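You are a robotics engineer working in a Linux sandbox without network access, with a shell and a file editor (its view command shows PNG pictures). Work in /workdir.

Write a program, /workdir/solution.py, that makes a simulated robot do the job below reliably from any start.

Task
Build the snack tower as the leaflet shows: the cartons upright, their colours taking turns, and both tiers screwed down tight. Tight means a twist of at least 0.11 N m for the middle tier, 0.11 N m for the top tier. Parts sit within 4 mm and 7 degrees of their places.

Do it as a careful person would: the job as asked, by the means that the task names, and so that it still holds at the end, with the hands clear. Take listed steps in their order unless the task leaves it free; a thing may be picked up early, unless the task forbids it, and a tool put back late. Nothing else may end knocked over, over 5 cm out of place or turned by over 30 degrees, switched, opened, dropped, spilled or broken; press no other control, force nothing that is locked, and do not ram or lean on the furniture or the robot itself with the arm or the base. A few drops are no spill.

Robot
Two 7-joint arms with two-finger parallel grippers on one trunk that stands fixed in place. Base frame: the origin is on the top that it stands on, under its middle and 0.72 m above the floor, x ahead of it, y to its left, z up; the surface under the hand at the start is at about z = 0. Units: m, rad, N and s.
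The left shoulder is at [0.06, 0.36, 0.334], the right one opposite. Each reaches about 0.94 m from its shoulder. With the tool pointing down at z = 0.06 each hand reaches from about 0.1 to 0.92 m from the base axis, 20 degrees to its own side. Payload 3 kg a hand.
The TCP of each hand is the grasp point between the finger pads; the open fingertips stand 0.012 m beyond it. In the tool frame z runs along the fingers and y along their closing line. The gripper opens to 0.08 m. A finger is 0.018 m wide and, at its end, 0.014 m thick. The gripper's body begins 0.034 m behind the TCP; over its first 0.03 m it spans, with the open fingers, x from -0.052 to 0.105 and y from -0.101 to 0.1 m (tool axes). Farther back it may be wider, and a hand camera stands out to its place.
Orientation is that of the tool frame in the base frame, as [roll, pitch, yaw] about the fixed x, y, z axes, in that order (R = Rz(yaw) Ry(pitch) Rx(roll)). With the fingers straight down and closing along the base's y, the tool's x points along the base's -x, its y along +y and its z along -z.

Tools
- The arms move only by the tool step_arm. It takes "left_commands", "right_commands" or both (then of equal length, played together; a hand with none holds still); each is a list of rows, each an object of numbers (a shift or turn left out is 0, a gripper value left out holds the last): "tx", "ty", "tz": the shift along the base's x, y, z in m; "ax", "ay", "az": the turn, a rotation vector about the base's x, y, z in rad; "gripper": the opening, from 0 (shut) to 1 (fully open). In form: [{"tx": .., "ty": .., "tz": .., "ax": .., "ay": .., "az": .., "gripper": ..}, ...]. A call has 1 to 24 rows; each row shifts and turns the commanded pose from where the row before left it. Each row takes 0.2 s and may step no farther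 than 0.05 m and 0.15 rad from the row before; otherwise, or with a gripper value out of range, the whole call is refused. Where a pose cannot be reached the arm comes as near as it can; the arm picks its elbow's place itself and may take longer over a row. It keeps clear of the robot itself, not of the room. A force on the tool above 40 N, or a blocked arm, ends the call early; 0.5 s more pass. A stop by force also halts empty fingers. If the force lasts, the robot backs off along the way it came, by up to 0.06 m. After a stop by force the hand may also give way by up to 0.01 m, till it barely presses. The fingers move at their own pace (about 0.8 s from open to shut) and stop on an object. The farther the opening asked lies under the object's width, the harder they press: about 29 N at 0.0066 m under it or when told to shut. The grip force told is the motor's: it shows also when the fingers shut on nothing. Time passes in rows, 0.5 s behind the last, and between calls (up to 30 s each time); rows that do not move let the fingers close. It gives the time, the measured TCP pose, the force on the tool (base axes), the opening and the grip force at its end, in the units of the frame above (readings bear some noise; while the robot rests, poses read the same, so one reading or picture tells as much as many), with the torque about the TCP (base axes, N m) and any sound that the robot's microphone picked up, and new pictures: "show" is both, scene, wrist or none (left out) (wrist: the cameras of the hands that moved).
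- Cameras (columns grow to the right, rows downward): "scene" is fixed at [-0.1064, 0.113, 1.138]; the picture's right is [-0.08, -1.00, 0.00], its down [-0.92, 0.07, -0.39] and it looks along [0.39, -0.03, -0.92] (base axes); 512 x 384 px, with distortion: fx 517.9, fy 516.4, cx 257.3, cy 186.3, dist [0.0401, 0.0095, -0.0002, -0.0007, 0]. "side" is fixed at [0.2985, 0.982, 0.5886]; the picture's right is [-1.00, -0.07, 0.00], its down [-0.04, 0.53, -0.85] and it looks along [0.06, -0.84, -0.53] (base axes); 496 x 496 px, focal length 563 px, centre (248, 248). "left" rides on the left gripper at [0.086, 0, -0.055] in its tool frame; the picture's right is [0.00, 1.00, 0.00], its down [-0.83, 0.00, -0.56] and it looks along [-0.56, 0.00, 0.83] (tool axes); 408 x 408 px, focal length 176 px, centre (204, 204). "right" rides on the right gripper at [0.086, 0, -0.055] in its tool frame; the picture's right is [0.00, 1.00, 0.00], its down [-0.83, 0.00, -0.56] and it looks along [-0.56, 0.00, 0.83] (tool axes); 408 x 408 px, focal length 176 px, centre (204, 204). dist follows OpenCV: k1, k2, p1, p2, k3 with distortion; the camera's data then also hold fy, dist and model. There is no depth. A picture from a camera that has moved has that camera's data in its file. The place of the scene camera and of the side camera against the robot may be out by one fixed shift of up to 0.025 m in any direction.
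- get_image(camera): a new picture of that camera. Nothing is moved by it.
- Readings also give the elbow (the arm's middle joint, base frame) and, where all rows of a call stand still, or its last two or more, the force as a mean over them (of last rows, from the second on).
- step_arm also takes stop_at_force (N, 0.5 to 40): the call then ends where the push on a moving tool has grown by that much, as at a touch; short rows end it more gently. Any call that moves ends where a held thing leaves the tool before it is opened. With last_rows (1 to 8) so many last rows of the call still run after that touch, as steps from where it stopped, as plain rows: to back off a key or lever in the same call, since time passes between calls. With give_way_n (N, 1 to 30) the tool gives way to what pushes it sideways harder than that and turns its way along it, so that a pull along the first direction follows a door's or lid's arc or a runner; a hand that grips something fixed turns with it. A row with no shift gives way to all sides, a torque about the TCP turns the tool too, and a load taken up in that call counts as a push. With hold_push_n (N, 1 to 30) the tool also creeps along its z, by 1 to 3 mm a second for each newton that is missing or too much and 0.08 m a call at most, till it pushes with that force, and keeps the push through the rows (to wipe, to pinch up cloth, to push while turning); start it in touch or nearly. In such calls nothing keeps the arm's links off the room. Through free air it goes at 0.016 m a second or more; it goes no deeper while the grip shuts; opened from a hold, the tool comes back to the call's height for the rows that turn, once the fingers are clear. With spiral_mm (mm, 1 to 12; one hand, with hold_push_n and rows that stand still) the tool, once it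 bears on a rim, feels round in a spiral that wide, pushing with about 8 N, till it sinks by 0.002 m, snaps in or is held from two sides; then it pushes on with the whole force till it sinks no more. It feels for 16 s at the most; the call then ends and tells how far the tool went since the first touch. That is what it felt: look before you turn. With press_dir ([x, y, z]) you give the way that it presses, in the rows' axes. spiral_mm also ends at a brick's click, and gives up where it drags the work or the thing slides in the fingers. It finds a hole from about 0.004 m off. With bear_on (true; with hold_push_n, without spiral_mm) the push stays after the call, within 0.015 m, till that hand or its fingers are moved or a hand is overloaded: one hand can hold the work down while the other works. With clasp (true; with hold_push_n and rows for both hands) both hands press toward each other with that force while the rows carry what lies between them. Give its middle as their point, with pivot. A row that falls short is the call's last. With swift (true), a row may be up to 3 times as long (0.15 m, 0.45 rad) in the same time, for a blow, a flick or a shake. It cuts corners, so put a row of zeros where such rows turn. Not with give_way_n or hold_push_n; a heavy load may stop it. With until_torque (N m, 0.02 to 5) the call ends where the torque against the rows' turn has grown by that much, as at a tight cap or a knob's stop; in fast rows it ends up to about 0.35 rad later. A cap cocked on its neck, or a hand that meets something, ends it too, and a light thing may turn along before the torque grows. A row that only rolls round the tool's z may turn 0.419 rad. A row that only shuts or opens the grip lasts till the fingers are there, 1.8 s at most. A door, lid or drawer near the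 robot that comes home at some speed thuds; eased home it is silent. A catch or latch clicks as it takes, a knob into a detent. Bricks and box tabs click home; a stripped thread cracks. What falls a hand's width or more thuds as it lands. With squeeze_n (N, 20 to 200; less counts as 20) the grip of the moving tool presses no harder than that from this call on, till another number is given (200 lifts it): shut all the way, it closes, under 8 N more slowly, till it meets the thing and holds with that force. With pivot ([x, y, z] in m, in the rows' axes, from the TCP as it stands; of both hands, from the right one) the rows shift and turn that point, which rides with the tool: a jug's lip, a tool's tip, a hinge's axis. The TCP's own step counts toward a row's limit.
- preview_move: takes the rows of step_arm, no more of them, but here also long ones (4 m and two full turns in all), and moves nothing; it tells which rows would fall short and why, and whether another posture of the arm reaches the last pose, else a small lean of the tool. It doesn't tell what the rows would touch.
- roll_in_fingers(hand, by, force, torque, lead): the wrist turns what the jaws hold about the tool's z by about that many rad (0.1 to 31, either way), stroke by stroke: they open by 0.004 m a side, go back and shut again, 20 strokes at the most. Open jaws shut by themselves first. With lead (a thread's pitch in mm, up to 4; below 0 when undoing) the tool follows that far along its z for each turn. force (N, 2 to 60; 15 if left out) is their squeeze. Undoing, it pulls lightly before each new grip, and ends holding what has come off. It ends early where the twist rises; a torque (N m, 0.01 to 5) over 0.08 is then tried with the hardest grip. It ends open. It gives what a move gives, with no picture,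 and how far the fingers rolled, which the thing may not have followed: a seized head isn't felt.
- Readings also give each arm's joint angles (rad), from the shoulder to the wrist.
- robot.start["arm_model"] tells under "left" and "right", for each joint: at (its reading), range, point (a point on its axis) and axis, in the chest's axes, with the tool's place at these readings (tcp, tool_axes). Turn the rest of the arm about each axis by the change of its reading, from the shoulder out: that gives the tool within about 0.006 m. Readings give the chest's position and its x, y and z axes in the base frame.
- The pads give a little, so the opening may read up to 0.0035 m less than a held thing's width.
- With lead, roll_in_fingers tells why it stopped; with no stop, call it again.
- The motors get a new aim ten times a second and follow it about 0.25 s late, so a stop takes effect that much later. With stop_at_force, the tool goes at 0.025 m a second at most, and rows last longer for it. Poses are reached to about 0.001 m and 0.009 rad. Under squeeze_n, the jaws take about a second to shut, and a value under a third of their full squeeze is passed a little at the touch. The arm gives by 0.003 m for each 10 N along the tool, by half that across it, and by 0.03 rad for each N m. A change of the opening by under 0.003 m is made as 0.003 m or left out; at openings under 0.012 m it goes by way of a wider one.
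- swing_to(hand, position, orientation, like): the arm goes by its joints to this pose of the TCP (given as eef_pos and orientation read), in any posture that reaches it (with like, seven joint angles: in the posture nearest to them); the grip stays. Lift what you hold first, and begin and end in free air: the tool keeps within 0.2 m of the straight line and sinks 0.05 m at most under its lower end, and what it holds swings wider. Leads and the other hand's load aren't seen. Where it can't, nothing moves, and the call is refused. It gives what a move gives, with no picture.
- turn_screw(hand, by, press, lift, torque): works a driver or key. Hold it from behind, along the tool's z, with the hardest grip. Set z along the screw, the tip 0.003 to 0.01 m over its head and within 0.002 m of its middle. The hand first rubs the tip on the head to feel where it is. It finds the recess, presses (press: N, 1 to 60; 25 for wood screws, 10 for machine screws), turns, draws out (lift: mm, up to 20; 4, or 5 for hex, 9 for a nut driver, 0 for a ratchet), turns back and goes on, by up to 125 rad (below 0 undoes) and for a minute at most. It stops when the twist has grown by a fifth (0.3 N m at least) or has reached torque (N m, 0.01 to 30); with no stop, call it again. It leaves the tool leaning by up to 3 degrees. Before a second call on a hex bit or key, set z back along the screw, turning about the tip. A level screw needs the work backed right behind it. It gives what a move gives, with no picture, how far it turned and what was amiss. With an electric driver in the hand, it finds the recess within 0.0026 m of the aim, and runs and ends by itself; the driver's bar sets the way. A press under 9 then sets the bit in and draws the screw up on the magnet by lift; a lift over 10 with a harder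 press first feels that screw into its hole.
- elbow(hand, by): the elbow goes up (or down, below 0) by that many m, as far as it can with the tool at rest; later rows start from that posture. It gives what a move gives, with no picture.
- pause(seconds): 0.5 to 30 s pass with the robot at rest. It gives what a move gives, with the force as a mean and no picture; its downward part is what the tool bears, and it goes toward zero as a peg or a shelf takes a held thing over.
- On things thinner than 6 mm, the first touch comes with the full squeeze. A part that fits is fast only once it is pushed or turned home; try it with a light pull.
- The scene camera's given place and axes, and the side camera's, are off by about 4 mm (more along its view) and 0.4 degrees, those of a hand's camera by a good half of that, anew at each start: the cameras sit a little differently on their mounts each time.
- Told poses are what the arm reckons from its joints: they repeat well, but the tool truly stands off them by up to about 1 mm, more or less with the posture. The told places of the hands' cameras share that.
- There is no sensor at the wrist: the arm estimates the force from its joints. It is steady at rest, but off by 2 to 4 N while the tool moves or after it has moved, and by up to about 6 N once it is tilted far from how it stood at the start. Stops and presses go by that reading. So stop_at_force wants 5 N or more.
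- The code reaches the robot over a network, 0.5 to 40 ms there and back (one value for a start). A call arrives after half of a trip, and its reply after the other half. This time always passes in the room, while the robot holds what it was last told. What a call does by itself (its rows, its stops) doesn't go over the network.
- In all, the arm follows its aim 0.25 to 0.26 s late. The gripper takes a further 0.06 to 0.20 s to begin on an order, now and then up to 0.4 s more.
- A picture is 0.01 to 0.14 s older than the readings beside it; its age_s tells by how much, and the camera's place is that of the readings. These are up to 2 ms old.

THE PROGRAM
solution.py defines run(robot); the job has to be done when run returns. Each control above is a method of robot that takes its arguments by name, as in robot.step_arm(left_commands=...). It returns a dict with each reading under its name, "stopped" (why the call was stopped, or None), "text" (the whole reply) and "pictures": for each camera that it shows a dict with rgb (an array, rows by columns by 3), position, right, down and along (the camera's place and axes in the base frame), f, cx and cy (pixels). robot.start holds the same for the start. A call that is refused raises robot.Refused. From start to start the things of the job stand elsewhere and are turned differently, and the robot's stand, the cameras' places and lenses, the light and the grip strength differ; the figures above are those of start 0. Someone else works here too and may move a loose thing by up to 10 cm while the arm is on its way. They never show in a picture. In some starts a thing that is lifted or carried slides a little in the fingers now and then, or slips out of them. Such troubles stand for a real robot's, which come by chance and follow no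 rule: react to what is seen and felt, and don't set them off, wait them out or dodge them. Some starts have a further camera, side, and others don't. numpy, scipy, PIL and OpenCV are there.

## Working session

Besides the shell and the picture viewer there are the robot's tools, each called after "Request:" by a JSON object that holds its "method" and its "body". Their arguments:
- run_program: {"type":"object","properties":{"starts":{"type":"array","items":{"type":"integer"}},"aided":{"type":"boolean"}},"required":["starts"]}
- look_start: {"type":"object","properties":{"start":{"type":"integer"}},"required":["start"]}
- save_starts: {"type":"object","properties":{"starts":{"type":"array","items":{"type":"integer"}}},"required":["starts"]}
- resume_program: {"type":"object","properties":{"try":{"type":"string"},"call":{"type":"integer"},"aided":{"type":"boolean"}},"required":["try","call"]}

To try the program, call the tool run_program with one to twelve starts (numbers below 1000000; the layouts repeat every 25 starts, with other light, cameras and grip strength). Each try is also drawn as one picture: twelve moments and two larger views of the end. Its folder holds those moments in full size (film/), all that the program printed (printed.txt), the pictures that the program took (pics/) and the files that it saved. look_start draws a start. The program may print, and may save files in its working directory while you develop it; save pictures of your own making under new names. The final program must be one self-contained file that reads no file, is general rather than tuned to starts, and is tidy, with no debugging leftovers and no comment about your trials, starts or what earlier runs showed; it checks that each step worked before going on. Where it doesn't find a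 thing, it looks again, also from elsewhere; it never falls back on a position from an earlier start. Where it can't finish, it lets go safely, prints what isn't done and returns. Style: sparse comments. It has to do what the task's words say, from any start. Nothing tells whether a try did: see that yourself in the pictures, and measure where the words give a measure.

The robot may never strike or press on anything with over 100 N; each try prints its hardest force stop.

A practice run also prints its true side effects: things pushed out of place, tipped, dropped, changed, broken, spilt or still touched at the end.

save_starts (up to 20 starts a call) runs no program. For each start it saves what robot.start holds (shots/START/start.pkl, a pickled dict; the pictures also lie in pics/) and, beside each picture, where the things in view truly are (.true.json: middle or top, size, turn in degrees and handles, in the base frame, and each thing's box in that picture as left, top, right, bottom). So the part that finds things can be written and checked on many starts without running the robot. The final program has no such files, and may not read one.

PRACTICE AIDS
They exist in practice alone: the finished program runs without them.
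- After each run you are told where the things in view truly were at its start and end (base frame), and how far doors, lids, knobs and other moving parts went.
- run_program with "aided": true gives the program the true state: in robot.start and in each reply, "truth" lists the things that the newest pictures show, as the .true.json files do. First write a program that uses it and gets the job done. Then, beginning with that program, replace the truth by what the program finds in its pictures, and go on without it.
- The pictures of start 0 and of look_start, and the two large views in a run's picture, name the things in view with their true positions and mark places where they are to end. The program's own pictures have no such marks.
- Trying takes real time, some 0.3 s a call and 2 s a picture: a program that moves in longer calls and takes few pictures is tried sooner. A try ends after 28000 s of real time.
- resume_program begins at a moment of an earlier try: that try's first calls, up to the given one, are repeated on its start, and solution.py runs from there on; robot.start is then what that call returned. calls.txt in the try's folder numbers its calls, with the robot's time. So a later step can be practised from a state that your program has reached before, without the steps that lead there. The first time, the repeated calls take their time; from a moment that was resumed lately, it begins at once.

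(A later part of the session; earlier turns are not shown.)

```bash
cd /workdir && cat src/s7_scene.py src/s8_robot.py
```

```text
# ---------------------------------------------------------------- the scene and what to do next

COUNTS = {'base': 1, 'hoop': 1, 'middle': 1, 'top': 1, 'holder': 1, 'parts board': 1, 'carton board': 1,
          'side table': 1, 'leaflet': 1, 'teal': 3, 'red': 3, 'pink': 2, 'yellow': 2, 'lollipop': 3}
# The parts of a step, what carries them, their seats on it, and how far above a seat they enter and are let go.
Step = namedtuple('Step', 'kinds carrier seats entry release')
STEPS = (Step(('red', 'teal'), 'base', raised(BASE_POCKETS, BIG[2] / 2), POCKET_DEPTH, 0.0),
         Step(('hoop',), 'base', around(6) @ at(z=0.032) @ rz(np.pi), 0.076, 0.0745),
         Step(('middle',), 'base', at(z=[BASE_SEAT]), SCREW, 0.0045),
         Step(('pink', 'yellow'), 'middle', raised(MIDDLE_POCKETS, SMALL[2] / 2), POCKET_DEPTH, 0.0),
         Step(('top',), 'middle', at(z=[MIDDLE_SEAT]), SCREW, 0.0045),
         Step(('lollipop',), 'top', raised(HOLES, STICK - HOLE_DEPTH), HOLE_DEPTH, 0.007))
STEP_OF = {kind: step for step in STEPS for kind in step.kinds}
FLOORS = {'base': 0.0, 'middle': BASE_SEAT, 'top': BASE_SEAT + MIDDLE_SEAT}
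PICK_PLAY, PUT_PLAY = (0.003, 0.008), (0.0025, 0.0045)


def merged(things):
    """One shape of several things, in the frame of the first."""
    shape, edges, count = Shape(things[0].shape.solids), [], 0
    for thing in things:
        T, e = inv(things[0].T) @ thing.T, thing.shape.edges.copy()
        e['p'], e['owner'] = apply(T, e['p']), e['owner'] + count
        for name in ('tangent', 'a', 'b'):
            e[name] = e[name] @ axes(T).T
        edges.append(e)
        count += len(thing.shape.solids)
    shape.solids, shape.edges = moved(solids_of(things), inv(things[0].T)), np.concatenate(edges)
    shape.radius = norm(shape.edges['p']).max() + HEAD
    return shape


class Scene:
    def __init__(self):
        self.things, self.mishaps = [], []

    def of(self, *kinds):
        return [thing for thing in self.things if thing.kind in kinds]

    def tower(self):
        return self.of('base') + [thing for thing in self.things if thing.seated]

    def loose(self, kinds=STEP_OF):
        return [thing for thing in self.of(*kinds) if not thing.seated and not thing.doubted]

    def in_doubt(self):
        return [thing for thing in self.things if thing.doubted]

    def missing(self):
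        counts = {kind: count - sum(not thing.doubted for thing in self.of(kind)) for kind, count in COUNTS.items()}
        return {kind: count for kind, count in counts.items() if count}

    def undone(self, kind):
        return COUNTS[kind] - sum(thing.seated and thing.tight for thing in self.of(kind))

    def step(self):
        return next((step for step in STEPS if any(map(self.undone, step.kinds))), None)

    def due(self):
        return [thing for thing in self.of(*self.step().kinds) if not (thing.seated and thing.tight)] if self.step() else []

    def start_afresh(self):
        self.mishaps = []
        for thing in self.things:
            thing.times_set_aside = 0
        for thing in self.due():
            thing.doubted, thing.views = True, []

    def solids(self, *without):
        return solids_of([thing for thing in self.things if thing not in without and not thing.doubted])

    def left_edge(self):
        if self.of('side table'):
            return self.of('side table')[0].T[1, 3]
        ys = [thing.T[1, 3] for thing in self.things]
        return (max(ys) + min(ys) + TABLE_WIDTH) / 2

    def obstacles(self, *without):
        """What a hand has to keep clear of; lollipops in their holes give way a little."""
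        things = [grown(thing.solids, -0.003 * (thing.seated and thing.kind == 'lollipop'))
                  for thing in self.things if thing not in without]
        return join(room_solids(self.left_edge()), *things)

    def ground(self, points):
        height = np.zeros(points.shape[:-1])
        for board in self.of('parts board', 'carton board'):
            local = np.abs((points - pos(board.T)) @ axes(board.T))
            height[(local < board.shape.solids['half'][0])[..., :2].all(-1)] = BOARD
        return height

    # Keeping up with the pictures

    def candidates(self, kind, wanted, views):
        others, height = self.solids(), 0.07 * (1 + sum(thing.kind in FLOORS for thing in self.tower()))
        if kind in CARTONS or kind == 'lollipop':
            return find_painted(kind, wanted, views, others, max(height, 0.14))
        if kind == 'hoop':
            return [find_hoop(views, others, self.free_seats(kind))]
        return [(find_round if kind in FLOORS else find_straight)(kind, views, others)]

    def find_missing(self, views, held=None):
        if len(self.tower()) > 1 and any(thing.doubted and thing.kind in FLOORS for thing in self.tower()):
            self.find_tower(views, outline_matches('base', views, join(), 0, [0], count=1)[0] @ around(60))
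        for kind, wanted in self.missing().items():
            for thing in self.candidates(kind, wanted, views):
                if thing.quality > (0.45 if thing.shape.radius < 0.15 else 0.25):
                    stale = sorted((old for old in self.of(kind) if old.doubted), key=lambda old: norm(pos(old.T - thing.T)))
                    for old in stale[:1]:
                        thing.times_set_aside = old.times_set_aside
                        thing.false_alarms = (old.false_alarms + 1) * (norm(pos(old.T - thing.T)) < 0.005)
                    self.things = [old for old in self.things if old not in stale[:1]] + [thing]
        for thing in [thing for kind in STEP_OF for thing in self.loose([kind]) if thing is not held]:
            self.read_print(thing)
            self.try_seat(thing)

    def read_print(self, thing):
        if thing.kind in CARTONS:
            evidence = print_evidence(thing, thing.views, self.solids(thing)) + thing.right_way_up
            thing.T, thing.right_way_up = thing.T @ ry(np.pi * (evidence < 0)), min(abs(evidence), 0.15)

    def find_tower(self, views, guesses):
        tower = self.tower()
        shape, others = merged(tower), self.solids(*tower)
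        views = best_views(views, pos(guesses[0]), 3)
        T = max((fit_pose(shape, T, views, others, (4, 2), weight=LEVEL) for T in guesses), key=lambda fit: fit[1])[0]
        T, quality = fit_pose(shape, T, views, others, weight=LEVEL)
        if quality > 0.45:
            self.set_pose(tower[0], T)
            for thing in tower:
                thing.doubted, thing.views = False, list(views)

    def settle_tier(self, tier, view):
        """Finds how a tier and the tower under it are turned after the screwing."""
        seat = STEP_OF[tier.kind].seats[0]
        tier.seated, tier.views, tier.T = False, [view], self.carrier(tier.kind).T @ seat
        self.find_tower([view], self.of('base')[0].T @ rz(np.arange(-40, 11, 5) * DEG))
        for _ in range(2):
            tier.T = with_best_heading(tier)
            self.refine(tier, view)
        tier.seated, tier.T = True, placed(level(tier.T), pos(self.carrier(tier.kind).T @ seat))

    def check(self, view, *without):
        """Doubts the things that a new view should show but doesn't."""
        for thing in self.things:
            lost = thing.doubted and not thing.views
            if lost or thing in without or thing.shape.radius > 0.15 or norm(pos(thing.T - view.T)) > 0.38:
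                continue
            others = self.solids(thing)
            if len(open_edges(view, thing.shape, thing.T, others, 9999)['p']) > 0.2 * len(thing.shape.edges):
                quality = fit_pose(thing.shape, thing.T, [view], others, (4, 2), weight=spread_of(0.001, 0.03))[1]
                thing.false_alarms += thing.doubted and quality >= 0.55
                thing.doubted = quality < (0.55 if thing.doubted else 0.3 / 2 ** thing.false_alarms)
                thing.views = thing.views[-5:] + [view] * (quality > 0.45)

    def refine(self, thing, view=None):
        """Fits a thing to its views, to the latest alone if it has shifted since the others."""
        def fit(views, windows):
            if thing in self.tower():
                prior = raised(thing.T, FLOORS[thing.kind] - thing.T[2, 3])
                return fit_pose(thing.shape, thing.T, views, others, windows, prior, LEVEL)
            main = thing.solids[:1]
            gap = main['T'][0, 2, 3] - extent(main, UP[None, None])[0, 0] - self.ground(pos(thing.T)[None])[0]
            gap = min([gap] + [off[2] for off in pos(thing.T - self.free_seats(thing.kind)) if norm(off) < 0.008], key=abs)
            weight = spread_of((0.02, 0.02, 0.0005), 0.05) if abs(gap) < 0.0035 else spread_of(0.005, 0.1)
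            return fit_pose(thing.shape, thing.T, views, others, windows, raised(thing.T, -gap * (abs(gap) < 0.0035)), weight)

        others = self.solids(thing)
        if view:
            if len(open_edges(view, thing.shape, thing.T, others, 9999)['p']) < 20:
                return
            T, quality = fit([view], (7, 4, 2.5, 1.5))
            thing.doubted = quality < 0.4
            if thing.doubted:
                return
            shifted = norm(offset(T, thing.T)[:3]) > 0.0025 or norm(offset(T, thing.T)[3:]) > 0.08
            thing.views = [old for old in thing.views if old is not view and not shifted][-3:] + [view]
            self.set_pose(thing, T)
        T, thing.quality = fit(thing.views, (2.5, 1.5, 1.5))
        self.set_pose(thing, T)
        if thing.kind == 'hoop':
            thing.T = with_best_heading(thing)

    def set_pose(self, thing, T):
        if thing in self.tower():
            shift = raised(level(T), FLOORS[thing.kind] - T[2, 3]) @ inv(thing.T)
            for part in self.tower():
                part.T = shift @ part.T
        else:
            thing.T = level(T) if thing.kind not in CARTONS and lean(T) < 2 * DEG else T

    # Seats

    def carrier(self, kind):
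        return self.of(STEP_OF[kind].carrier)[0]

    def free_seats(self, kind):
        """The seats that a kind of part may take next: colours take turns, and the bow goes before a red carton."""
        step = STEP_OF.get(kind)
        if not step or not any(thing.kind == step.carrier for thing in self.tower()):
            return np.zeros((0, 4, 4))
        seats = self.carrier(kind).T @ step.seats
        free = np.ones(len(seats), bool)
        for thing in self.tower():
            apart = np.arange(len(seats)) - norm(pos(seats @ at(y=-0.06 * (kind == 'hoop')) - thing.T)).argmin()
            if thing.kind in step.kinds:
                free &= (apart != 0) & ((kind not in CARTONS) | (apart % 2 == (thing.kind != kind)))
            if (kind, thing.kind) == ('hoop', 'red'):
                free &= apart % 2 == 0
        return seats[free]

    def try_seat(self, thing):
        for seat in self.free_seats(thing.kind):
            error = inv(seat) @ thing.T
            turned = thing.kind in CARTONS and abs(error[1, 0]) > 0.11
            high = error[2, 3] - 0.005 * (thing.kind in TIERS)
            if norm(pos(error)[:2]) < (0.007 if thing.kind == 'lollipop' else 0.0045) and -0.008 < high < 0.004:
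                if lean(error) < (10 if thing.kind == 'lollipop' else 6) * DEG and not turned:
                    thing.seated, thing.T = True, seat @ rz(heading(error) * (thing.kind not in CARTONS))

    # Choosing a move

    def station(self, thing, grasps, poses, plays, costs=0.0, without=()):
        return Station(thing.kind, grasps, poses, self.obstacles(thing, *without), plays, costs, self.mishaps)

    def source(self, thing, T=None, without=()):
        T = thing.T if T is None else T
        if thing.kind == 'lollipop':
            return self.station(thing, lollipop_grasps(T), T[None], PICK_PLAY, without=without)
        return self.station(thing, GRASPS[thing.kind], alike(thing.kind, T), PICK_PLAY, without=without)

    def grasp_cost(self, thing, T=None, without=(), most=7):
        source = self.source(thing, T, without)
        move = best_move(thing, source, source, most)
        return move.cost if move else np.inf

    def to_seat(self, thing, source, most=np.inf):
        seats = self.free_seats(thing.kind)
        seats = seats[clearance(moved(thing.shape.solids, seats), self.solids(thing, *self.tower())) > 0.001]
        if STEP_OF[thing.kind] is not self.step() or not len(seats):
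            return None
        G, poses = source.grasps['T'], alike(thing.kind, raised(seats, STEP_OF[thing.kind].release))
        if thing.kind in TIERS:
            costs = np.where(G[:, 2, 2] < -0.997, 0, np.inf)
        elif thing.kind == 'lollipop':
            # A hand keeps to its own side and begins with the far hole.
            leftward = poses[:, 1, :3] @ G[:, :3, 2].T + 100 * (poses[:, 1, 3:] - poses[:, 1, 3].mean())
            costs = np.array([leftward - leftward.min(), leftward.max() - leftward])
        else:
            # The foot has to show in the hand's camera.
            costs = 2 * np.maximum(G[:, 2, 0], 0) + np.where(G[:, 2, 0] > 0.6, np.inf, 0)
        move = best_move(thing, source, self.station(thing, source.grasps, poses, PUT_PLAY, costs), most)
        return move and move._replace(purpose='seat')

    def regrip(self, tier):
        grasps = GRASPS[tier.kind][GRASPS[tier.kind]['T'][:, 2, 2] < -0.997]
        station = self.station(tier, grasps, alike(tier.kind, tier.T), PICK_PLAY)
        move = best_move(tier, station, station)
        return move and move._replace(purpose='tighten')

    def free_spots(self, thing, count=7):
        span = 0.05 if thing.kind == 'lollipop' else thing.shape.radius
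        spots = np.stack(mesh(np.arange(0.22, 0.6, 0.02), self.left_edge() - np.arange(0.12, TABLE_WIDTH - 0.15, 0.02), [0]), 1)
        heights = self.ground(spots[:, None] + (span + 0.004) * around(12)[:, :3, 0])
        spots = (spots + heights[:, :1] * UP)[np.ptp(heights, axis=1) == 0]
        others = self.obstacles(thing, *self.of('parts board', 'carton board', 'side table'))[1:]
        room = clearance(moved(drum(span, 0, 0.12), at(*spots.T)), others, 0.09)
        radius = np.min([norm((spots - pos(T))[:, :2]) for T in SHOULDER.values()], 0)
        costs = 15 * (0.09 - room) + norm(spots - pos(thing.T)) + 10 * np.maximum(0.33 - radius, 0)
        costs, chosen = costs + 50 * (room < 0.005), []
        for k in np.argsort(costs):
            if len(chosen) < count and (norm(spots[chosen] - spots[k]) > 0.09).all():
                chosen.append(k)
        return spots[chosen], np.where(costs < 50, costs, np.inf)[chosen]

    def rests(self, thing, grasps, upright=False):
        """A station of poses at free spots; lying ones cost more where the hand can't lean over their top end."""
        stances = [np.eye(4)]
        if thing.kind in CARTONS:
            stances += [] if upright else list(rx(np.pi / 2) @ around(4))
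            stances = [raised(T, np.abs(T[2, :3]) @ CARTONS[thing.kind] / 2) for T in stances]
        if thing.kind == 'lollipop':
            stances = [at(0.02, 0, HEAD) @ ry(82.2 * DEG) @ rz(np.arctan2(thing.T[2, 1], -thing.T[2, 0]))]
        spots, costs = self.free_spots(thing)
        poses = (at(*spots.T)[:, None, None] @ around(12)[:, None] @ np.array(stances)).reshape(-1, 4, 4)
        leaning = at(*pos(poses).T) @ rz(np.arctan2(poses[:, 1, 2], poses[:, 0, 2])) @ at(0.03, 0, 0.03) @ ry(0.8) @ DOWN
        hemmed_in = clearance(moved(join(SHUT_HAND[6:], ball((0, 0, -0.24), 0.1)), leaning), self.obstacles(thing)) < 0.003
        reach = np.min([np.abs(norm(pos(leaning @ inv(FLANGE) - T)) - 0.5) for T in SHOULDER.values()], 0)
        costs = np.repeat(costs, 12 * len(stances)) + (lean(poses) > 1) * (3 + 4 * hemmed_in + 15 * np.maximum(reach - 0.1, 0))
        return self.station(thing, grasps, poses, PUT_PLAY, costs[:, None])

    def aside(self, thing, source):
        """A move to a free spot, if possible to one from which the thing can go on toward its seat."""
        target, moves = self.rests(thing, source.grasps), []
        while len(moves) < 6 and (move := best_move(thing, source, target)):
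            onward = self.source(thing, move.end.T)
            if STEP_OF[thing.kind] is not self.step() or self.to_seat(thing, onward, 4.5):
                return move
            moves.append((move, onward))
            target.ban(move.end.T)
        for move, onward in moves:
            if best_move(thing, onward, self.rests(thing, onward.grasps, upright=True)):
                return move
        return moves[0][0] if moves else None

    def push(self, thing):
        """A straight push with shut fingers to where the thing is easier to grasp."""
        best, lengths = Move(thing, None, None, 20), np.arange(1, 21) * 0.01
        ways = rz(np.arctan2(thing.T[1, 2], thing.T[0, 2])) @ around(24)
        for way in ways[5:20] if thing.kind == 'lollipop' else ways:
            poses = at(*(lengths[:, None] * way[:3, 0]).T) @ thing.T
            room = clearance(moved(thing.shape.solids[:1], raised(poses, 0.002)), self.obstacles(thing))
            stops = [k for k in (2, 4, 7, 11, 15, 19) if (room > -np.minimum(0.05 * lengths, 0.003) - 0.001)[:k + 1].all()]
            pushers = pusher_poses(thing, way, self.ground(pos(thing.T)[None])[0]) if stops else []
            source = len(pushers) and self.station(thing, pushers, thing.T[None], PUSH_PLAY)
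            if not source or not best_move(thing, source, source):
                continue
            for k in stops:
                move = best_move(thing, source, self.station(thing, pushers, poses[k:k + 1], PUSH_PLAY), best.cost - 15 * lengths[k])
                if move and source.spaces[HANDS.index(move.end.hand)].line(move.start.q, move.end.tool, SHUT_HAND) is not None:
                    cost = move.cost + 15 * lengths[k]
                    open_air = clearance(ball(pos(raised(poses[k], 0.1)), 0)[None], source.solids, 0.1)[0]
                    cost += min(self.grasp_cost(thing, poses[k], most=min(7, best.cost - cost)), 13 - 60 * open_air)
                    best = min(best, move._replace(cost=cost, purpose='push'), key=lambda move: move.cost)
        return best if best.start else None

    def burden(self, thing):
        """How much of the other loose things lies or leans on this one."""
        others = [other for other in self.loose() if other is not thing]
        covered = clearance(moved(thing.shape.solids, raised(thing.T, np.array([0.01, 0.03]))), solids_of(others)).min() < -0.003
        slanted = [other for other in others if other.kind in CARTONS and np.abs(other.T[2, :3]).max() < 0.99]
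        return 9 * covered + 2 * (clearance(thing.solids[None], solids_of(slanted))[0] < 0.003)

    def next_move(self):
        due = sorted(self.due(), key=self.burden)
        if due[0].seated:
            return self.regrip(due[0])
        sources = {thing: self.source(thing) for thing in due}
        moves = [self.to_seat(thing, sources[thing]) for thing in due]
        best = min(filter(None, moves), default=None,
                   key=lambda move: move.cost + self.burden(move.thing) - 1.5 * (lean(move.thing.T) > 0.5))
        if best and best.cost + self.burden(best.thing) < 6.5:
            return best
        for thing in due:
            if self.burden(thing) < 9 and np.isfinite(self.grasp_cost(thing)) and thing.times_set_aside < 2:
                if move := self.aside(thing, sources[thing]):
                    return move
        return best or next(filter(None, map(self.make_room, due)), None)

    def make_room(self, thing):
        """A move that frees a thing: of a neighbour if those are what is in the way, else a push."""
        hemmed_in = self.burden(thing) >= 9 or not np.isfinite(self.grasp_cost(thing))
        around_it = thing.solids if hemmed_in else solids_of(self.tower())
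        near = {other: clearance(around_it[None], other.solids, 0.1)[0] for other in self.loose() if other is not thing}
        near = [other for other in sorted(near, key=near.get) if near[other] < 0.1 and other.times_set_aside < 3]
        if np.isfinite(self.grasp_cost(thing, without=near)):
            for other in sorted(near, key=lambda other: np.isinf(self.grasp_cost(thing, without=[other]))):
                if move := self.aside(other, self.source(other)):
                    return move
        return (self.push(thing) if hemmed_in else None) or self.aside(thing, self.source(thing))


# ---------------------------------------------------------------- driving the robot

class Setback(Exception):
    """A step went otherwise than planned; the job goes on from what is seen next."""


class Refusal(Setback):
    """A move could not be begun."""


class Arms:
    def __init__(self, robot):
        self.robot, self.reading = robot, dict(robot.start)
        self.bias = {hand: np.zeros(6) for hand in HANDS}
        self.skew = {hand: np.eye(4) for hand in HANDS}

    def call(self, name, **arguments):
        try:
            reply = getattr(self.robot, name)(**arguments)
        except self.robot.Refused as refusal:
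            raise Refusal(f'{name} was refused: {refusal}') from None
        self.reading.update(reply)
        return reply.get('stopped')

    def play(self, hand, rows, **options):
        return self.call('step_arm', **{f'{hand}_commands': rows}, **options)

    def q(self, hand):
        return np.array(self.reading[f'{hand}_joint angles'])

    def width(self, hand):
        return self.reading[f'{hand}_width']

    def told(self, hand):
        roll, pitch, yaw = self.reading[f'{hand}_orientation']
        return at(*self.reading[f'{hand}_eef_pos']) @ rz(yaw) @ ry(pitch) @ rx(roll)

    def tool(self, hand):
        """The tool's pose as its camera's data have it."""
        return nudged(self.told(hand), self.bias[hand])

    def picture(self, hand):
        self.call('get_image', camera=hand)
        picture, other = self.reading['pictures'][hand], OTHER[hand]
        blockers = join(moved(grown(hand_solids(self.width(hand))[:6], 0.002), self.tool(hand)), *FOOT.values(),
                        arm_solids(other, self.q(other)[None], hand_solids(self.width(other)))[0])
        view = View(picture, blockers, self.skew[hand])
        self.bias[hand] = offset(view.tool, self.told(hand))
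        return picture, view

    def step(self, goals, shift, spin=0.1, **options):
        """Straight moves of one hand or both in rows of at most that size; tells why they stopped, if they did."""
        ways = {hand: offset(goal, self.tool(hand)) for hand, goal in goals.items()}
        count = max(int(max(norm(way[:3]) / shift, norm(way[3:]) / spin)) + 1 for way in ways.values())
        for left in range(count, 0, -24):
            rows = {f'{hand}_commands': [row(way / count)] * min(left, 24) for hand, way in ways.items()}
            if stopped := self.call('step_arm', **rows, **options):
                return stopped
        return None

    def feel(self, hand, start, goal, force=6.0):
        """Gets onto the line between two poses and creeps along it till its end or a touch; gives the way left."""
        way, direction = offset(goal, self.tool(hand)), unit(pos(goal - start))
        along = np.r_[direction * (way[:3] @ direction), 0, 0, 0]
        count = int(np.clip(norm(along) / 0.0028 + 1, 1, 22))
        rows = [row((way - along) / 2)] * 2 + [row(along / count)] * count
        self.play(hand, rows, stop_at_force=force)
        return pos(goal - self.tool(hand)) @ direction

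    def grip(self, hand, width, squeeze=20):
        if width == 0 or abs(width - self.width(hand)) > 0.001:
            self.play(hand, [{'gripper': float(np.clip(width / 0.08, 0, 1))}], squeeze_n=squeeze)

    def swing(self, hand, q):
        """Goes to a posture by the joints, in pieces that stay near a straight line and that the robot accepts."""
        start = self.q(hand)
        path = pos(tool_at(hand, np.linspace(start, q, 13)))
        bulge, sag = norm(path - np.linspace(path[0], path[-1], 13)).max(), path[::12, 2].min() - path[:, 2].min()
        if bulge < 0.15 and sag < 0.035:
            try:
                return self.swing_at_once(hand, q)
            except Refusal:
                if np.abs(q - start).max() < 0.25:
                    raise
        self.swing(hand, (start + q) / 2)
        return self.swing(hand, q)

    def swing_at_once(self, hand, q):
        T = nudged(tool_at(hand, q), -self.bias[hand])
        angles = np.array([np.arctan2(T[2, 1], T[2, 2]), -np.arcsin(np.clip(T[2, 0], -1, 1)), heading(T)])
        stopped = self.call('swing_to', hand=hand, position=pos(T).tolist(), orientation=angles.tolist(), like=q.tolist())
        if stopped or norm(pos(T - self.told(hand))) > 0.01:
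            raise Setback(f'a swing fell short: {stopped}')


def row(step):
    return dict(zip(('tx', 'ty', 'tz', 'ax', 'ay', 'az'), map(float, step)))
```

```bash
cd /workdir && cat src/s9_job.py
```

```text
# ---------------------------------------------------------------- the job

# Places over the table (x, y, z, yaw and tilt in degrees) from which both hands take their first look.
SURVEY = {'left': [(0.36, 0.52, 0.25, -25, 15), (0.48, 0.45, 0.27, -100, 15), (0.46, 0.27, 0.27, -170, 8),
                   (0.38, 0.33, 0.25, -85, 25), (0.32, 0.17, 0.25, 0, 17), (0.45, 0.10, 0.27, 70, 17)],
          'right': [(0.33, -0.02, 0.25, 20, 15), (0.46, -0.10, 0.27, 95, 15), (0.45, -0.22, 0.27, 165, 5),
                    (0.42, -0.28, 0.27, 90, 0), (0.39, -0.30, 0.25, 5, 17), (0.36, -0.31, 0.23, -60, 25)]}
# How freely things other than cartons turn about the tool's axes between the pads.
SWAY = {'hoop': (0.05, 0.08, 0.03), 'middle': (0.02, 0.1, 0.2), 'top': (0.02, 0.1, 0.2)}
# The hoop's way over the cartons, far side first: its middle's shift from the hand, its rise and its dip.
HOOKING = ((0.016, 0.03, 12), (0.016, 0, 12), (0.004, 0, 12), (0, 0, 5), (0, -0.006, 3))
THREAD_TURN, TWIST = 6 * np.pi, 0.3
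SLIPPED = 'left the tool'
MOST_MOVES = 150
NAMES = {**{kind: f'{kind} carton' for kind in CARTONS}, **{kind: f'{kind} tier (screwed tight)' for kind in TIERS}}


class Job:
    def __init__(self, robot):
        self.arms, self.scene = Arms(robot), Scene()
        self.hand, self.aim = 'left', None
        self.held = self.hold = self.settled_hold = self.grasp = None
        self.misses = 0

    # Moving

    def carried(self, hand):
        load = moved(self.held.shape.solids, self.hold) if self.held and hand == self.hand else join()
        return join(hand_at(np.eye(4), self.arms.width(hand)), load)

    def route(self, hand, q):
        space = Space(hand, self.scene.obstacles(self.held), self.arms.q(OTHER[hand]))
        if space.room(self.arms.q(hand)[None], self.carried(hand))[0] < 0.002:
            self.arms.step({hand: raised(self.arms.tool(hand), 0.04)}, 0.01)
        way = space.route(self.arms.q(hand), q, self.carried(hand))
        if way is None:
            raise Refusal('no free way')
        for via in way:
            self.arms.swing(hand, via)

    def park(self, hand):
        q = self.arms.q(hand)
        if np.abs(q - PARKED)[:6].max() > 0.15:
            self.route(hand, np.r_[PARKED[:6], np.clip(q[6], -1.8, 0.3)])

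    def travel(self, hand, q):
        self.park(OTHER[hand])
        self.hand = hand
        self.route(hand, q)

    def swing_near(self, visit, T):
        path = follow(self.hand, visit.q, T)
        if path is None:
            raise Setback('out of reach')
        self.arms.swing(self.hand, path[-1])

    def let_go(self, visit):
        self.arms.grip(self.hand, visit.opening)
        self.held = None
        self.arms.step({self.hand: self.arms.tool(self.hand) @ visit.back}, 0.012)
        self.arms.swing(self.hand, np.r_[visit.empty_hover[:6], visit.empty_hover[6] + self.arms.q(self.hand)[6] - visit.q[6]]
                        if visit.kind in TIERS else visit.empty_hover)

    # Looking

    def survey(self):
        shots = {hand: [] for hand in HANDS}
        for places in zip(*SURVEY.values()):
            goals = [at(x, y, z) @ rz(yaw * DEG) @ ry(tilt * DEG) @ DOWN for x, y, z, yaw, tilt in places]
            self.arms.step(dict(zip(SURVEY, goals)), 0.08, 0.25, swift=True)
            for hand in HANDS:
                shots[hand].append(self.arms.picture(hand))
        views = {hand: [view for _, view in shots[hand]] for hand in HANDS}
        every = views['left'] + views['right']
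        for hand in HANDS:
            self.calibrate(hand, camera_skew([picture for picture, _ in shots[hand]], self.arms.width(hand)), views[hand])
        self.scene.find_missing(every)
        small = [thing for thing in self.scene.things if thing.shape.radius < 0.15]
        for hand in HANDS * 2:
            self.calibrate(hand, inv(MOUNT) @ camera_twist(small, views[hand]) @ MOUNT @ self.arms.skew[hand], views[hand])
        for thing in small:
            if not thing.seated:
                self.scene.refine(thing)
        self.scene.things = [thing for thing in self.scene.things if thing.quality > 0.55 or thing not in small]
        self.scene.find_missing(every)
        with contextlib.suppress(Setback):
            self.park('right')
            self.search(every, 4)

    def calibrate(self, hand, skew, views):
        self.arms.skew[hand] = skew
        for view in views:
            view.T = view.tool @ MOUNT @ skew

    def look(self, target=None, hand=None):
        """Takes a picture, checks the scene against it and measures the held thing and a target."""
        view = self.arms.picture(hand or self.hand)[1]
        if self.held:
            self.held.T = self.arms.tool(self.hand) @ self.hold
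            if self.held.kind != 'lollipop':
                self.measure_hold(view)
                view.blockers = join(view.blockers, grown(self.held.solids, 0.002))
        if target:
            self.scene.refine(target, view)
        self.scene.check(view, self.held, target)
        return view

    def look_at(self, points, weights, views):
        hands = [self.hand] if self.held else [self.hand, OTHER[self.hand]]
        options = outlooks(self.scene.obstacles(self.held), {hand: self.carried(hand) for hand in hands}, points, weights, views)
        for hand, q in itertools.islice(options, 4):
            with contextlib.suppress(Refusal):
                self.travel(hand, q)
                break
        return self.look()

    def search(self, views, most):
        """Looks from ever other places, first where things were last, till none is missing."""
        scene = self.scene
        table = np.stack(mesh(np.arange(0.12, 0.66, 0.06), scene.left_edge() - np.arange(0.03, TABLE_WIDTH, 0.06), [0.02]), 1)
        for _ in range(most):
            if not scene.missing():
                break
            lost = np.array([pos(raised(thing.T, 0.01)) for thing in scene.things if thing.doubted]).reshape(-1, 3)
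            near = np.exp(-0.5 * (norm((table[:, None] - lost)[..., :2]) / 0.08) ** 2).sum(1)
            views = views + [self.look_at(np.vstack([table, lost]), np.r_[near + 0.01, np.full(len(lost), 5)], views)]
            if len(views) >= 3:
                scene.find_missing(views, self.held)
            if len(lost) and not scene.in_doubt():
                break
        scene.things = [thing for thing in scene.things if not thing.doubted or thing.seated or thing.kind not in STEP_OF]
        for thing in scene.things:
            thing.doubted = False

    def measure_hold(self, view):
        """Finds how the thing sits in the fingers: as it did, unless the picture clearly shows it slid."""
        def fit(shape, T, shift, spin):
            to_base = np.kron(np.eye(2), axes(view.tool))
            weight = to_base @ spread_of((shift, 0.0005, shift), np.minimum(spin, sway)) @ to_base.T
            return fit_pose(shape, T, [view], others, (6, 4, 2.5, 1.5)[2 * (shift < 0.001):], T, weight) + (shape,)

        def best(fits):
            return max(fits, key=lambda found: found[1])

        thing, others, before = self.held, self.scene.solids(self.held), view.tool @ self.settled_hold
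        sway = SWAY.get(thing.kind, (0.01, 0.1, 0.015))
        shapes = [thing.shape]
        if thing.kind == 'hoop':
            shapes = [squashed(thing.shape, inv(self.settled_hold), share) for share in np.linspace(0.68, 1, 21)]
        T, quality, shape = best(fit(shape, before, 0.0007, 0.02) for shape in shapes)
        guesses = [T, view.tool @ self.hold]
        if quality < 0.55:
            x, z, pitch = mesh([-0.006, 0, 0.006], [-0.006, 0, 0.006, 0.012], np.arange(-36, 37, 9) * DEG)
            guesses += list(view.tool @ at(x, 0, z) @ ry(pitch) @ self.settled_hold)
        slid = best(fit(shape, guess, 0.003, 0.2) for guess in guesses)
        if slid[1] > max(quality + 0.1, 0.4):
            T, quality = slid[:2]
            self.settled_hold = inv(view.tool) @ T
        thing.T, thing.quality = T if quality > 0.25 else before, quality
        self.hold = inv(view.tool) @ thing.T
        if thing.kind == 'hoop' and quality < 0.35:
            self.lose_held()
            raise Setback('the hoop is not in the hand')

    def lose_held(self):
        thing, self.held = self.held, None
        thing.T = placed(thing.T, pos(self.arms.tool(self.hand) @ self.hold) * (1, 1, 0) + 0.02 * UP)
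        thing.doubted, thing.views, thing.right_way_up = True, [], 0.0

    # Handling

    def approach(self, thing, visit):
        """Brings the open fingers round a thing, looking twice on the way; gives the pose aimed at."""
        planned, self.aim = thing.T, (visit.hand, visit.tool)

        def aim():
            self.look(thing)
            change = offset(thing.T, planned)
            if self.scene.in_doubt() or norm(change[:3]) > 0.005 or norm(change[3:]) > 0.12:
                raise Setback('things are not where they were')
            spin = rz(change[5] * (thing.kind in CARTONS))
            T = at(*pos(thing.T)) @ spin @ at(*-pos(planned)) @ visit.tool
            if clearance(hand_at(T[None], [visit.opening]), self.scene.obstacles(thing))[0] < 0:
                raise Setback('no room for the fingers')
            return T

        self.travel(visit.hand, visit.empty_hover)
        self.arms.grip(self.hand, visit.opening)
        self.swing_near(visit, aim() @ visit.back)
        T = aim()
        for _ in range(2):
            if self.arms.feel(self.hand, T @ visit.back, T) < 0.003:
                return T
        self.let_go(visit)
        thing.doubted = True
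        raise Setback('the fingers met something')

    def close_on(self, thing, visit):
        gap = HOOP_GAP * (thing.kind == 'hoop')
        self.arms.grip(self.hand, gap, squeeze=200 if gap else 20)
        if not -0.005 < self.arms.width(self.hand) - max(visit.grasp['width'], gap) < 0.003:
            thing.doubted, thing.seated = True, False
            self.let_go(visit)
            raise Setback('the grasp missed')

    def pick(self, move):
        thing, visit = move.thing, move.start
        T = self.approach(thing, visit)
        self.close_on(thing, visit)
        tool = self.arms.tool(self.hand)
        self.held, self.grasp, self.misses = thing, visit.grasp, 0
        self.hold = self.settled_hold = at(*pos(inv(tool) @ T) * (1, 0, 1)) @ inv(visit.grasp['T'])
        if thing.kind == 'hoop':
            tool = dipped(raised(tool, 0.001), tool, thing.T, -CANT)
            self.arms.step({self.hand: tool}, 0.01, 0.03)
        if stopped := self.arms.step({self.hand: raised(tool, visit.lift)}, 0.01):
            raise Setback(stopped)
        self.arms.swing(self.hand, visit.laden_hover)
        self.look()

    def plan_put(self, seat=True):
        grasps = np.array([self.grasp, self.grasp])
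        grasps['T'][0], grasps['cost'] = inv(self.hold), (0, 1)
        slid = offset(self.hold @ self.grasp['T'], np.eye(4))
        source = InHand(self.hand, grasps[:1 + (norm(slid[:3]) < 0.003 and norm(slid[3:]) < 0.1)])
        return seat and self.scene.to_seat(self.held, source, 7) or self.scene.aside(self.held, source)

    def put(self, move):
        thing, visit, step = move.thing, move.end, STEP_OF[move.thing.kind]
        carrier = self.scene.carrier(thing.kind) if move.purpose == 'seat' else None
        planned, self.aim = carrier and carrier.T, (visit.hand, visit.tool)
        trial = rz(2.4 * self.misses)[:3, 0] * 0.0005 * max(self.misses - 1, 0)

        def aim():
            self.look(carrier)
            goal = carrier.T @ inv(planned) @ visit.T if carrier else visit.T
            if thing.kind not in CARTONS:
                goal = goal @ rz(heading(inv(goal) @ visit.tool @ self.hold))
            change = offset(goal @ inv(self.hold), visit.tool)
            if self.scene.in_doubt() or norm(change[:3]) > 0.007 or norm(change[3:]) > 0.17:
                raise Setback('things are not where they were')
            return at(*trial) @ raised(goal, 0.0007) @ inv(self.hold)

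        self.travel(self.hand, visit.laden_hover)
        self.swing_near(visit, raised(aim(), visit.lift))
        entry = (step.entry - step.release if carrier else 0) + 0.005
        T = aim()
        if carrier and thing.kind == 'hoop':
            self.hook(T @ self.hold)
        elif not self.arms.step({self.hand: raised(T, entry)}, 0.006):
            self.arms.feel(self.hand, raised(T, entry), T)
        self.look()
        if thing.T[2, 3] - visit.T[2, 3] > 0.0045 or lean(inv(visit.T) @ thing.T) > 0.17:
            self.misses += 1
            if carrier or self.misses < 10:
                self.arms.step({self.hand: raised(T, visit.lift)}, 0.01)
                raise Setback('it did not go in')
        if carrier and thing.kind in TIERS:
            self.held, thing.seated = None, True
            return self.screw(thing, visit)
        thing.T = raised(placed(thing.T, pos(T @ self.hold)), visit.T[2, 3] - (T @ self.hold)[2, 3] - (step.release if carrier else 0))
        thing.views, thing.times_set_aside = [], thing.times_set_aside + (not carrier)
        thing.T = level(thing.T) if carrier else thing.T
        self.let_go(visit)
        return self.confirm_seat(thing, self.hand) if carrier else self.look(thing)

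    def plant(self, move):
        """Sets a lollipop's stick into its hole while the other hand watches."""
        arms, hand, watcher = self.arms, self.hand, OTHER[self.hand]
        lollipop, visit, depth = move.thing, move.end, HOLE_DEPTH - STEP_OF['lollipop'].release
        hole, self.aim = pos(raised(visit.T, depth - STICK)), (hand, visit.tool)
        arm = arm_solids(hand, np.linspace(visit.q, visit.laden_hover, 3), hand_at(np.eye(4), visit.opening))
        posts = watch_postures(watcher, self.scene.obstacles(lollipop), arm, self.carried(watcher), hole)
        self.misses += 1
        if not posts:
            raise Setback('no place to watch from')

        def aim():
            goal = visit.T @ rz(heading(inv(visit.T) @ visit.tool @ self.hold)) @ inv(self.hold)
            change = offset(goal, visit.tool)
            if self.scene.in_doubt() or norm(change[:3]) > 0.007 or norm(change[3:]) > 0.2:
                raise Setback('things are not where they were')
            return goal

        self.travel(hand, visit.laden_hover)
        self.route(watcher, posts[0])
        self.look(hand=watcher)
        above = raised(aim(), depth + 0.012)
        self.swing_near(visit, raised(above, 0.015))
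        arms.step({hand: above}, 0.008)
        views = [arms.picture(watcher)[1]]
        self.route(watcher, posts[1])
        views.append(arms.picture(watcher)[1])
        if not all([centre_on_hole(view, hole) for view in views]):
            self.scene.carrier('lollipop').doubted = True
            raise Setback('the hole is not to be seen')
        self.hold = inv(arms.tool(hand)) @ fit_held_lollipop(arms.tool(hand) @ self.hold, views, self.scene.solids(lollipop))
        T = aim()
        for height in (0.008, 0.005, 0.003):
            arms.step({hand: raised(T, depth + height)}, 0.005, 0.05)
        if arms.feel(hand, raised(T, depth), T) > 0.005:
            arms.step({hand: above}, 0.008)
            raise Setback('the stick did not go in')
        lollipop.T, lollipop.views = raised(T @ self.hold, depth - HOLE_DEPTH), []
        self.let_go(visit)
        self.confirm_seat(lollipop, watcher)

    def confirm_seat(self, thing, hand):
        """Looks at a thing that was let go over its seat; the hoop, and what isn't seen there, is sought afresh."""
        if thing.kind != 'hoop':
            self.look(thing, hand)
            if not thing.doubted:
                self.scene.try_seat(thing)
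        if not thing.seated:
            thing.doubted, thing.views = True, []

    def hook(self, goal):
        far = unit(pos(goal - goal @ inv(self.hold)) * (1, 1, 0))
        for shift, rise, dip in HOOKING:
            T = at(*shift * far + rise * UP) @ dipped(goal, goal @ inv(self.hold), goal, dip * DEG) @ inv(self.hold)
            stopped = self.arms.step({self.hand: T}, 0.005, 0.05, stop_at_force=8)
            if stopped and SLIPPED not in stopped:
                break

    def screw(self, tier, visit):
        """Turns a gripped tier down in strokes till it resists with the full twist."""
        arms, hand, sense = self.arms, self.hand, SENSE[self.hand][6]
        first, last = np.sort(np.array([LOWEST[6], HIGHEST[6]]) * sense) + (0.3, -0.3)
        down, holds = pos(self.scene.carrier(tier.kind).T @ STEP_OF[tier.kind].seats[0] @ visit.grasp['T']), 0
        for _ in range(14):
            if last - arms.q(hand)[6] * sense < 0.5:
                tool, back = arms.tool(hand), (arms.q(hand)[6] * sense - first) // (np.pi / 6) * np.pi / 6
                arms.grip(hand, visit.grasp['width'] + 0.014)
                arms.play(hand, [{'az': back / 13}] * 13)
                arms.step({hand: at(*down[:2], tool[2, 3]) @ rz(heading(tool @ DOWN) + back) @ DOWN}, 0.01)
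                self.close_on(tier, visit)
            before, brisk = arms.q(hand)[6] * sense, tier.turned < THREAD_TURN - 2.5
            arc = min(last - before, THREAD_TURN - 2 - tier.turned if brisk else 2.4)
            count = int(arc / (0.4 if brisk else 0.11)) + 1
            stopped = arms.play(hand, [{'az': -arc / count}] * count, hold_push_n=4, until_torque=TWIST)
            tier.turned += arms.q(hand)[6] * sense - before
            holds = holds + 1 if 'torque' in str(stopped) else 0
            if holds == 2:
                tier.tight = tier.turned > THREAD_TURN - 4 or arms.tool(hand)[2, 3] < down[2] + 0.0015
                if tier.tight:
                    break
                # Resistance before the thread's end: ease the tier back so that it rights itself.
                arms.play(hand, [{'az': 0.1}] * 3)
                holds = 0
        self.let_go(visit)
        self.scene.settle_tier(tier, arms.picture(hand)[1])

    def tighten(self, move):
        self.approach(move.thing, move.start)
        self.close_on(move.thing, move.start)
        self.screw(move.thing, move.start)

    def push(self, move):
        T = self.approach(move.thing, move.start)
        way = pos(move.end.T - move.start.T)
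        left = self.arms.feel(self.hand, T, at(*way + 0.004 * unit(way)) @ T, 10)
        move.thing.T, move.thing.doubted = at(*way - left * unit(way)) @ move.thing.T, True
        self.arms.step({self.hand: at(*-0.004 * unit(way)) @ self.arms.tool(self.hand)}, 0.01)
        self.let_go(move.end if left < norm(way) / 2 else move.start)

    def set_down(self):
        """Lowers the held thing, however it hangs, till it touches, if possible at a free spot, and lets go."""
        arms, hand = self.arms, self.hand
        tools = at(*self.scene.free_spots(self.held)[0][0] + 0.2 * UP) @ around(8) @ DOWN @ at(*-pos(self.hold)[:2])
        options = np.concatenate([postures(hand, T)[:1] for T in tools])
        with contextlib.suppress(Setback):
            self.travel(hand, min(options, key=awkwardness, default=arms.q(hand)))
        tool = arms.tool(hand)
        arms.feel(hand, tool, raised(tool, 0.025 - tool[2, 3]))
        arms.grip(hand, arms.width(hand) + 0.015)
        self.lose_held()
        arms.step({hand: tool}, 0.02)

    def advance(self):
        """Does the next piece of work; tells whether there was any that could be done."""
        scene = self.scene
        if scene.in_doubt():
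            self.search([], 9)
            return True
        if self.held:
            move = self.plan_put(seat=self.misses < 7)
            if not move:
                self.set_down()
            elif (move.purpose, move.thing.kind) == ('seat', 'lollipop'):
                self.plant(move)
            else:
                self.put(move)
            return True
        if not (scene.due() and scene.of('base')):
            self.search([], 14)
        move = scene.due() and scene.of('base') and scene.next_move()
        if move:
            {'push': self.push, 'tighten': self.tighten}.get(move.purpose, self.pick)(move)
        return bool(move)

    def build(self):
        scene, stalls = self.scene, 0
        self.survey()
        for _ in range(MOST_MOVES):
            if stalls > 3 or not (scene.step() or scene.in_doubt()):
                break
            try:
                if not self.advance():
                    stalls += 1
                    scene.start_afresh()
            except Setback as setback:
                scene.mishaps += [self.aim] if self.aim else []
                if self.held and (SLIPPED in str(setback) or self.arms.width(self.hand) < self.grasp['width'] - 0.008):
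                    self.lose_held()

    def finish(self):
        with contextlib.suppress(Setback):
            if self.held:
                self.set_down()
        for hand in (self.hand, OTHER[self.hand]):
            with contextlib.suppress(Setback):
                self.park(hand)
        left = [f'{self.scene.undone(kind)} x {NAMES.get(kind, kind)}' for kind in STEP_OF if self.scene.undone(kind)]
        print('Not done: ' + ', '.join(left) if left else 'The snack tower is built.')


def run(robot):
    job = Job(robot)
    try:
        job.build()
    except Exception as error:
        print(f'The work had to stop: {error!r}')
    job.finish()
```

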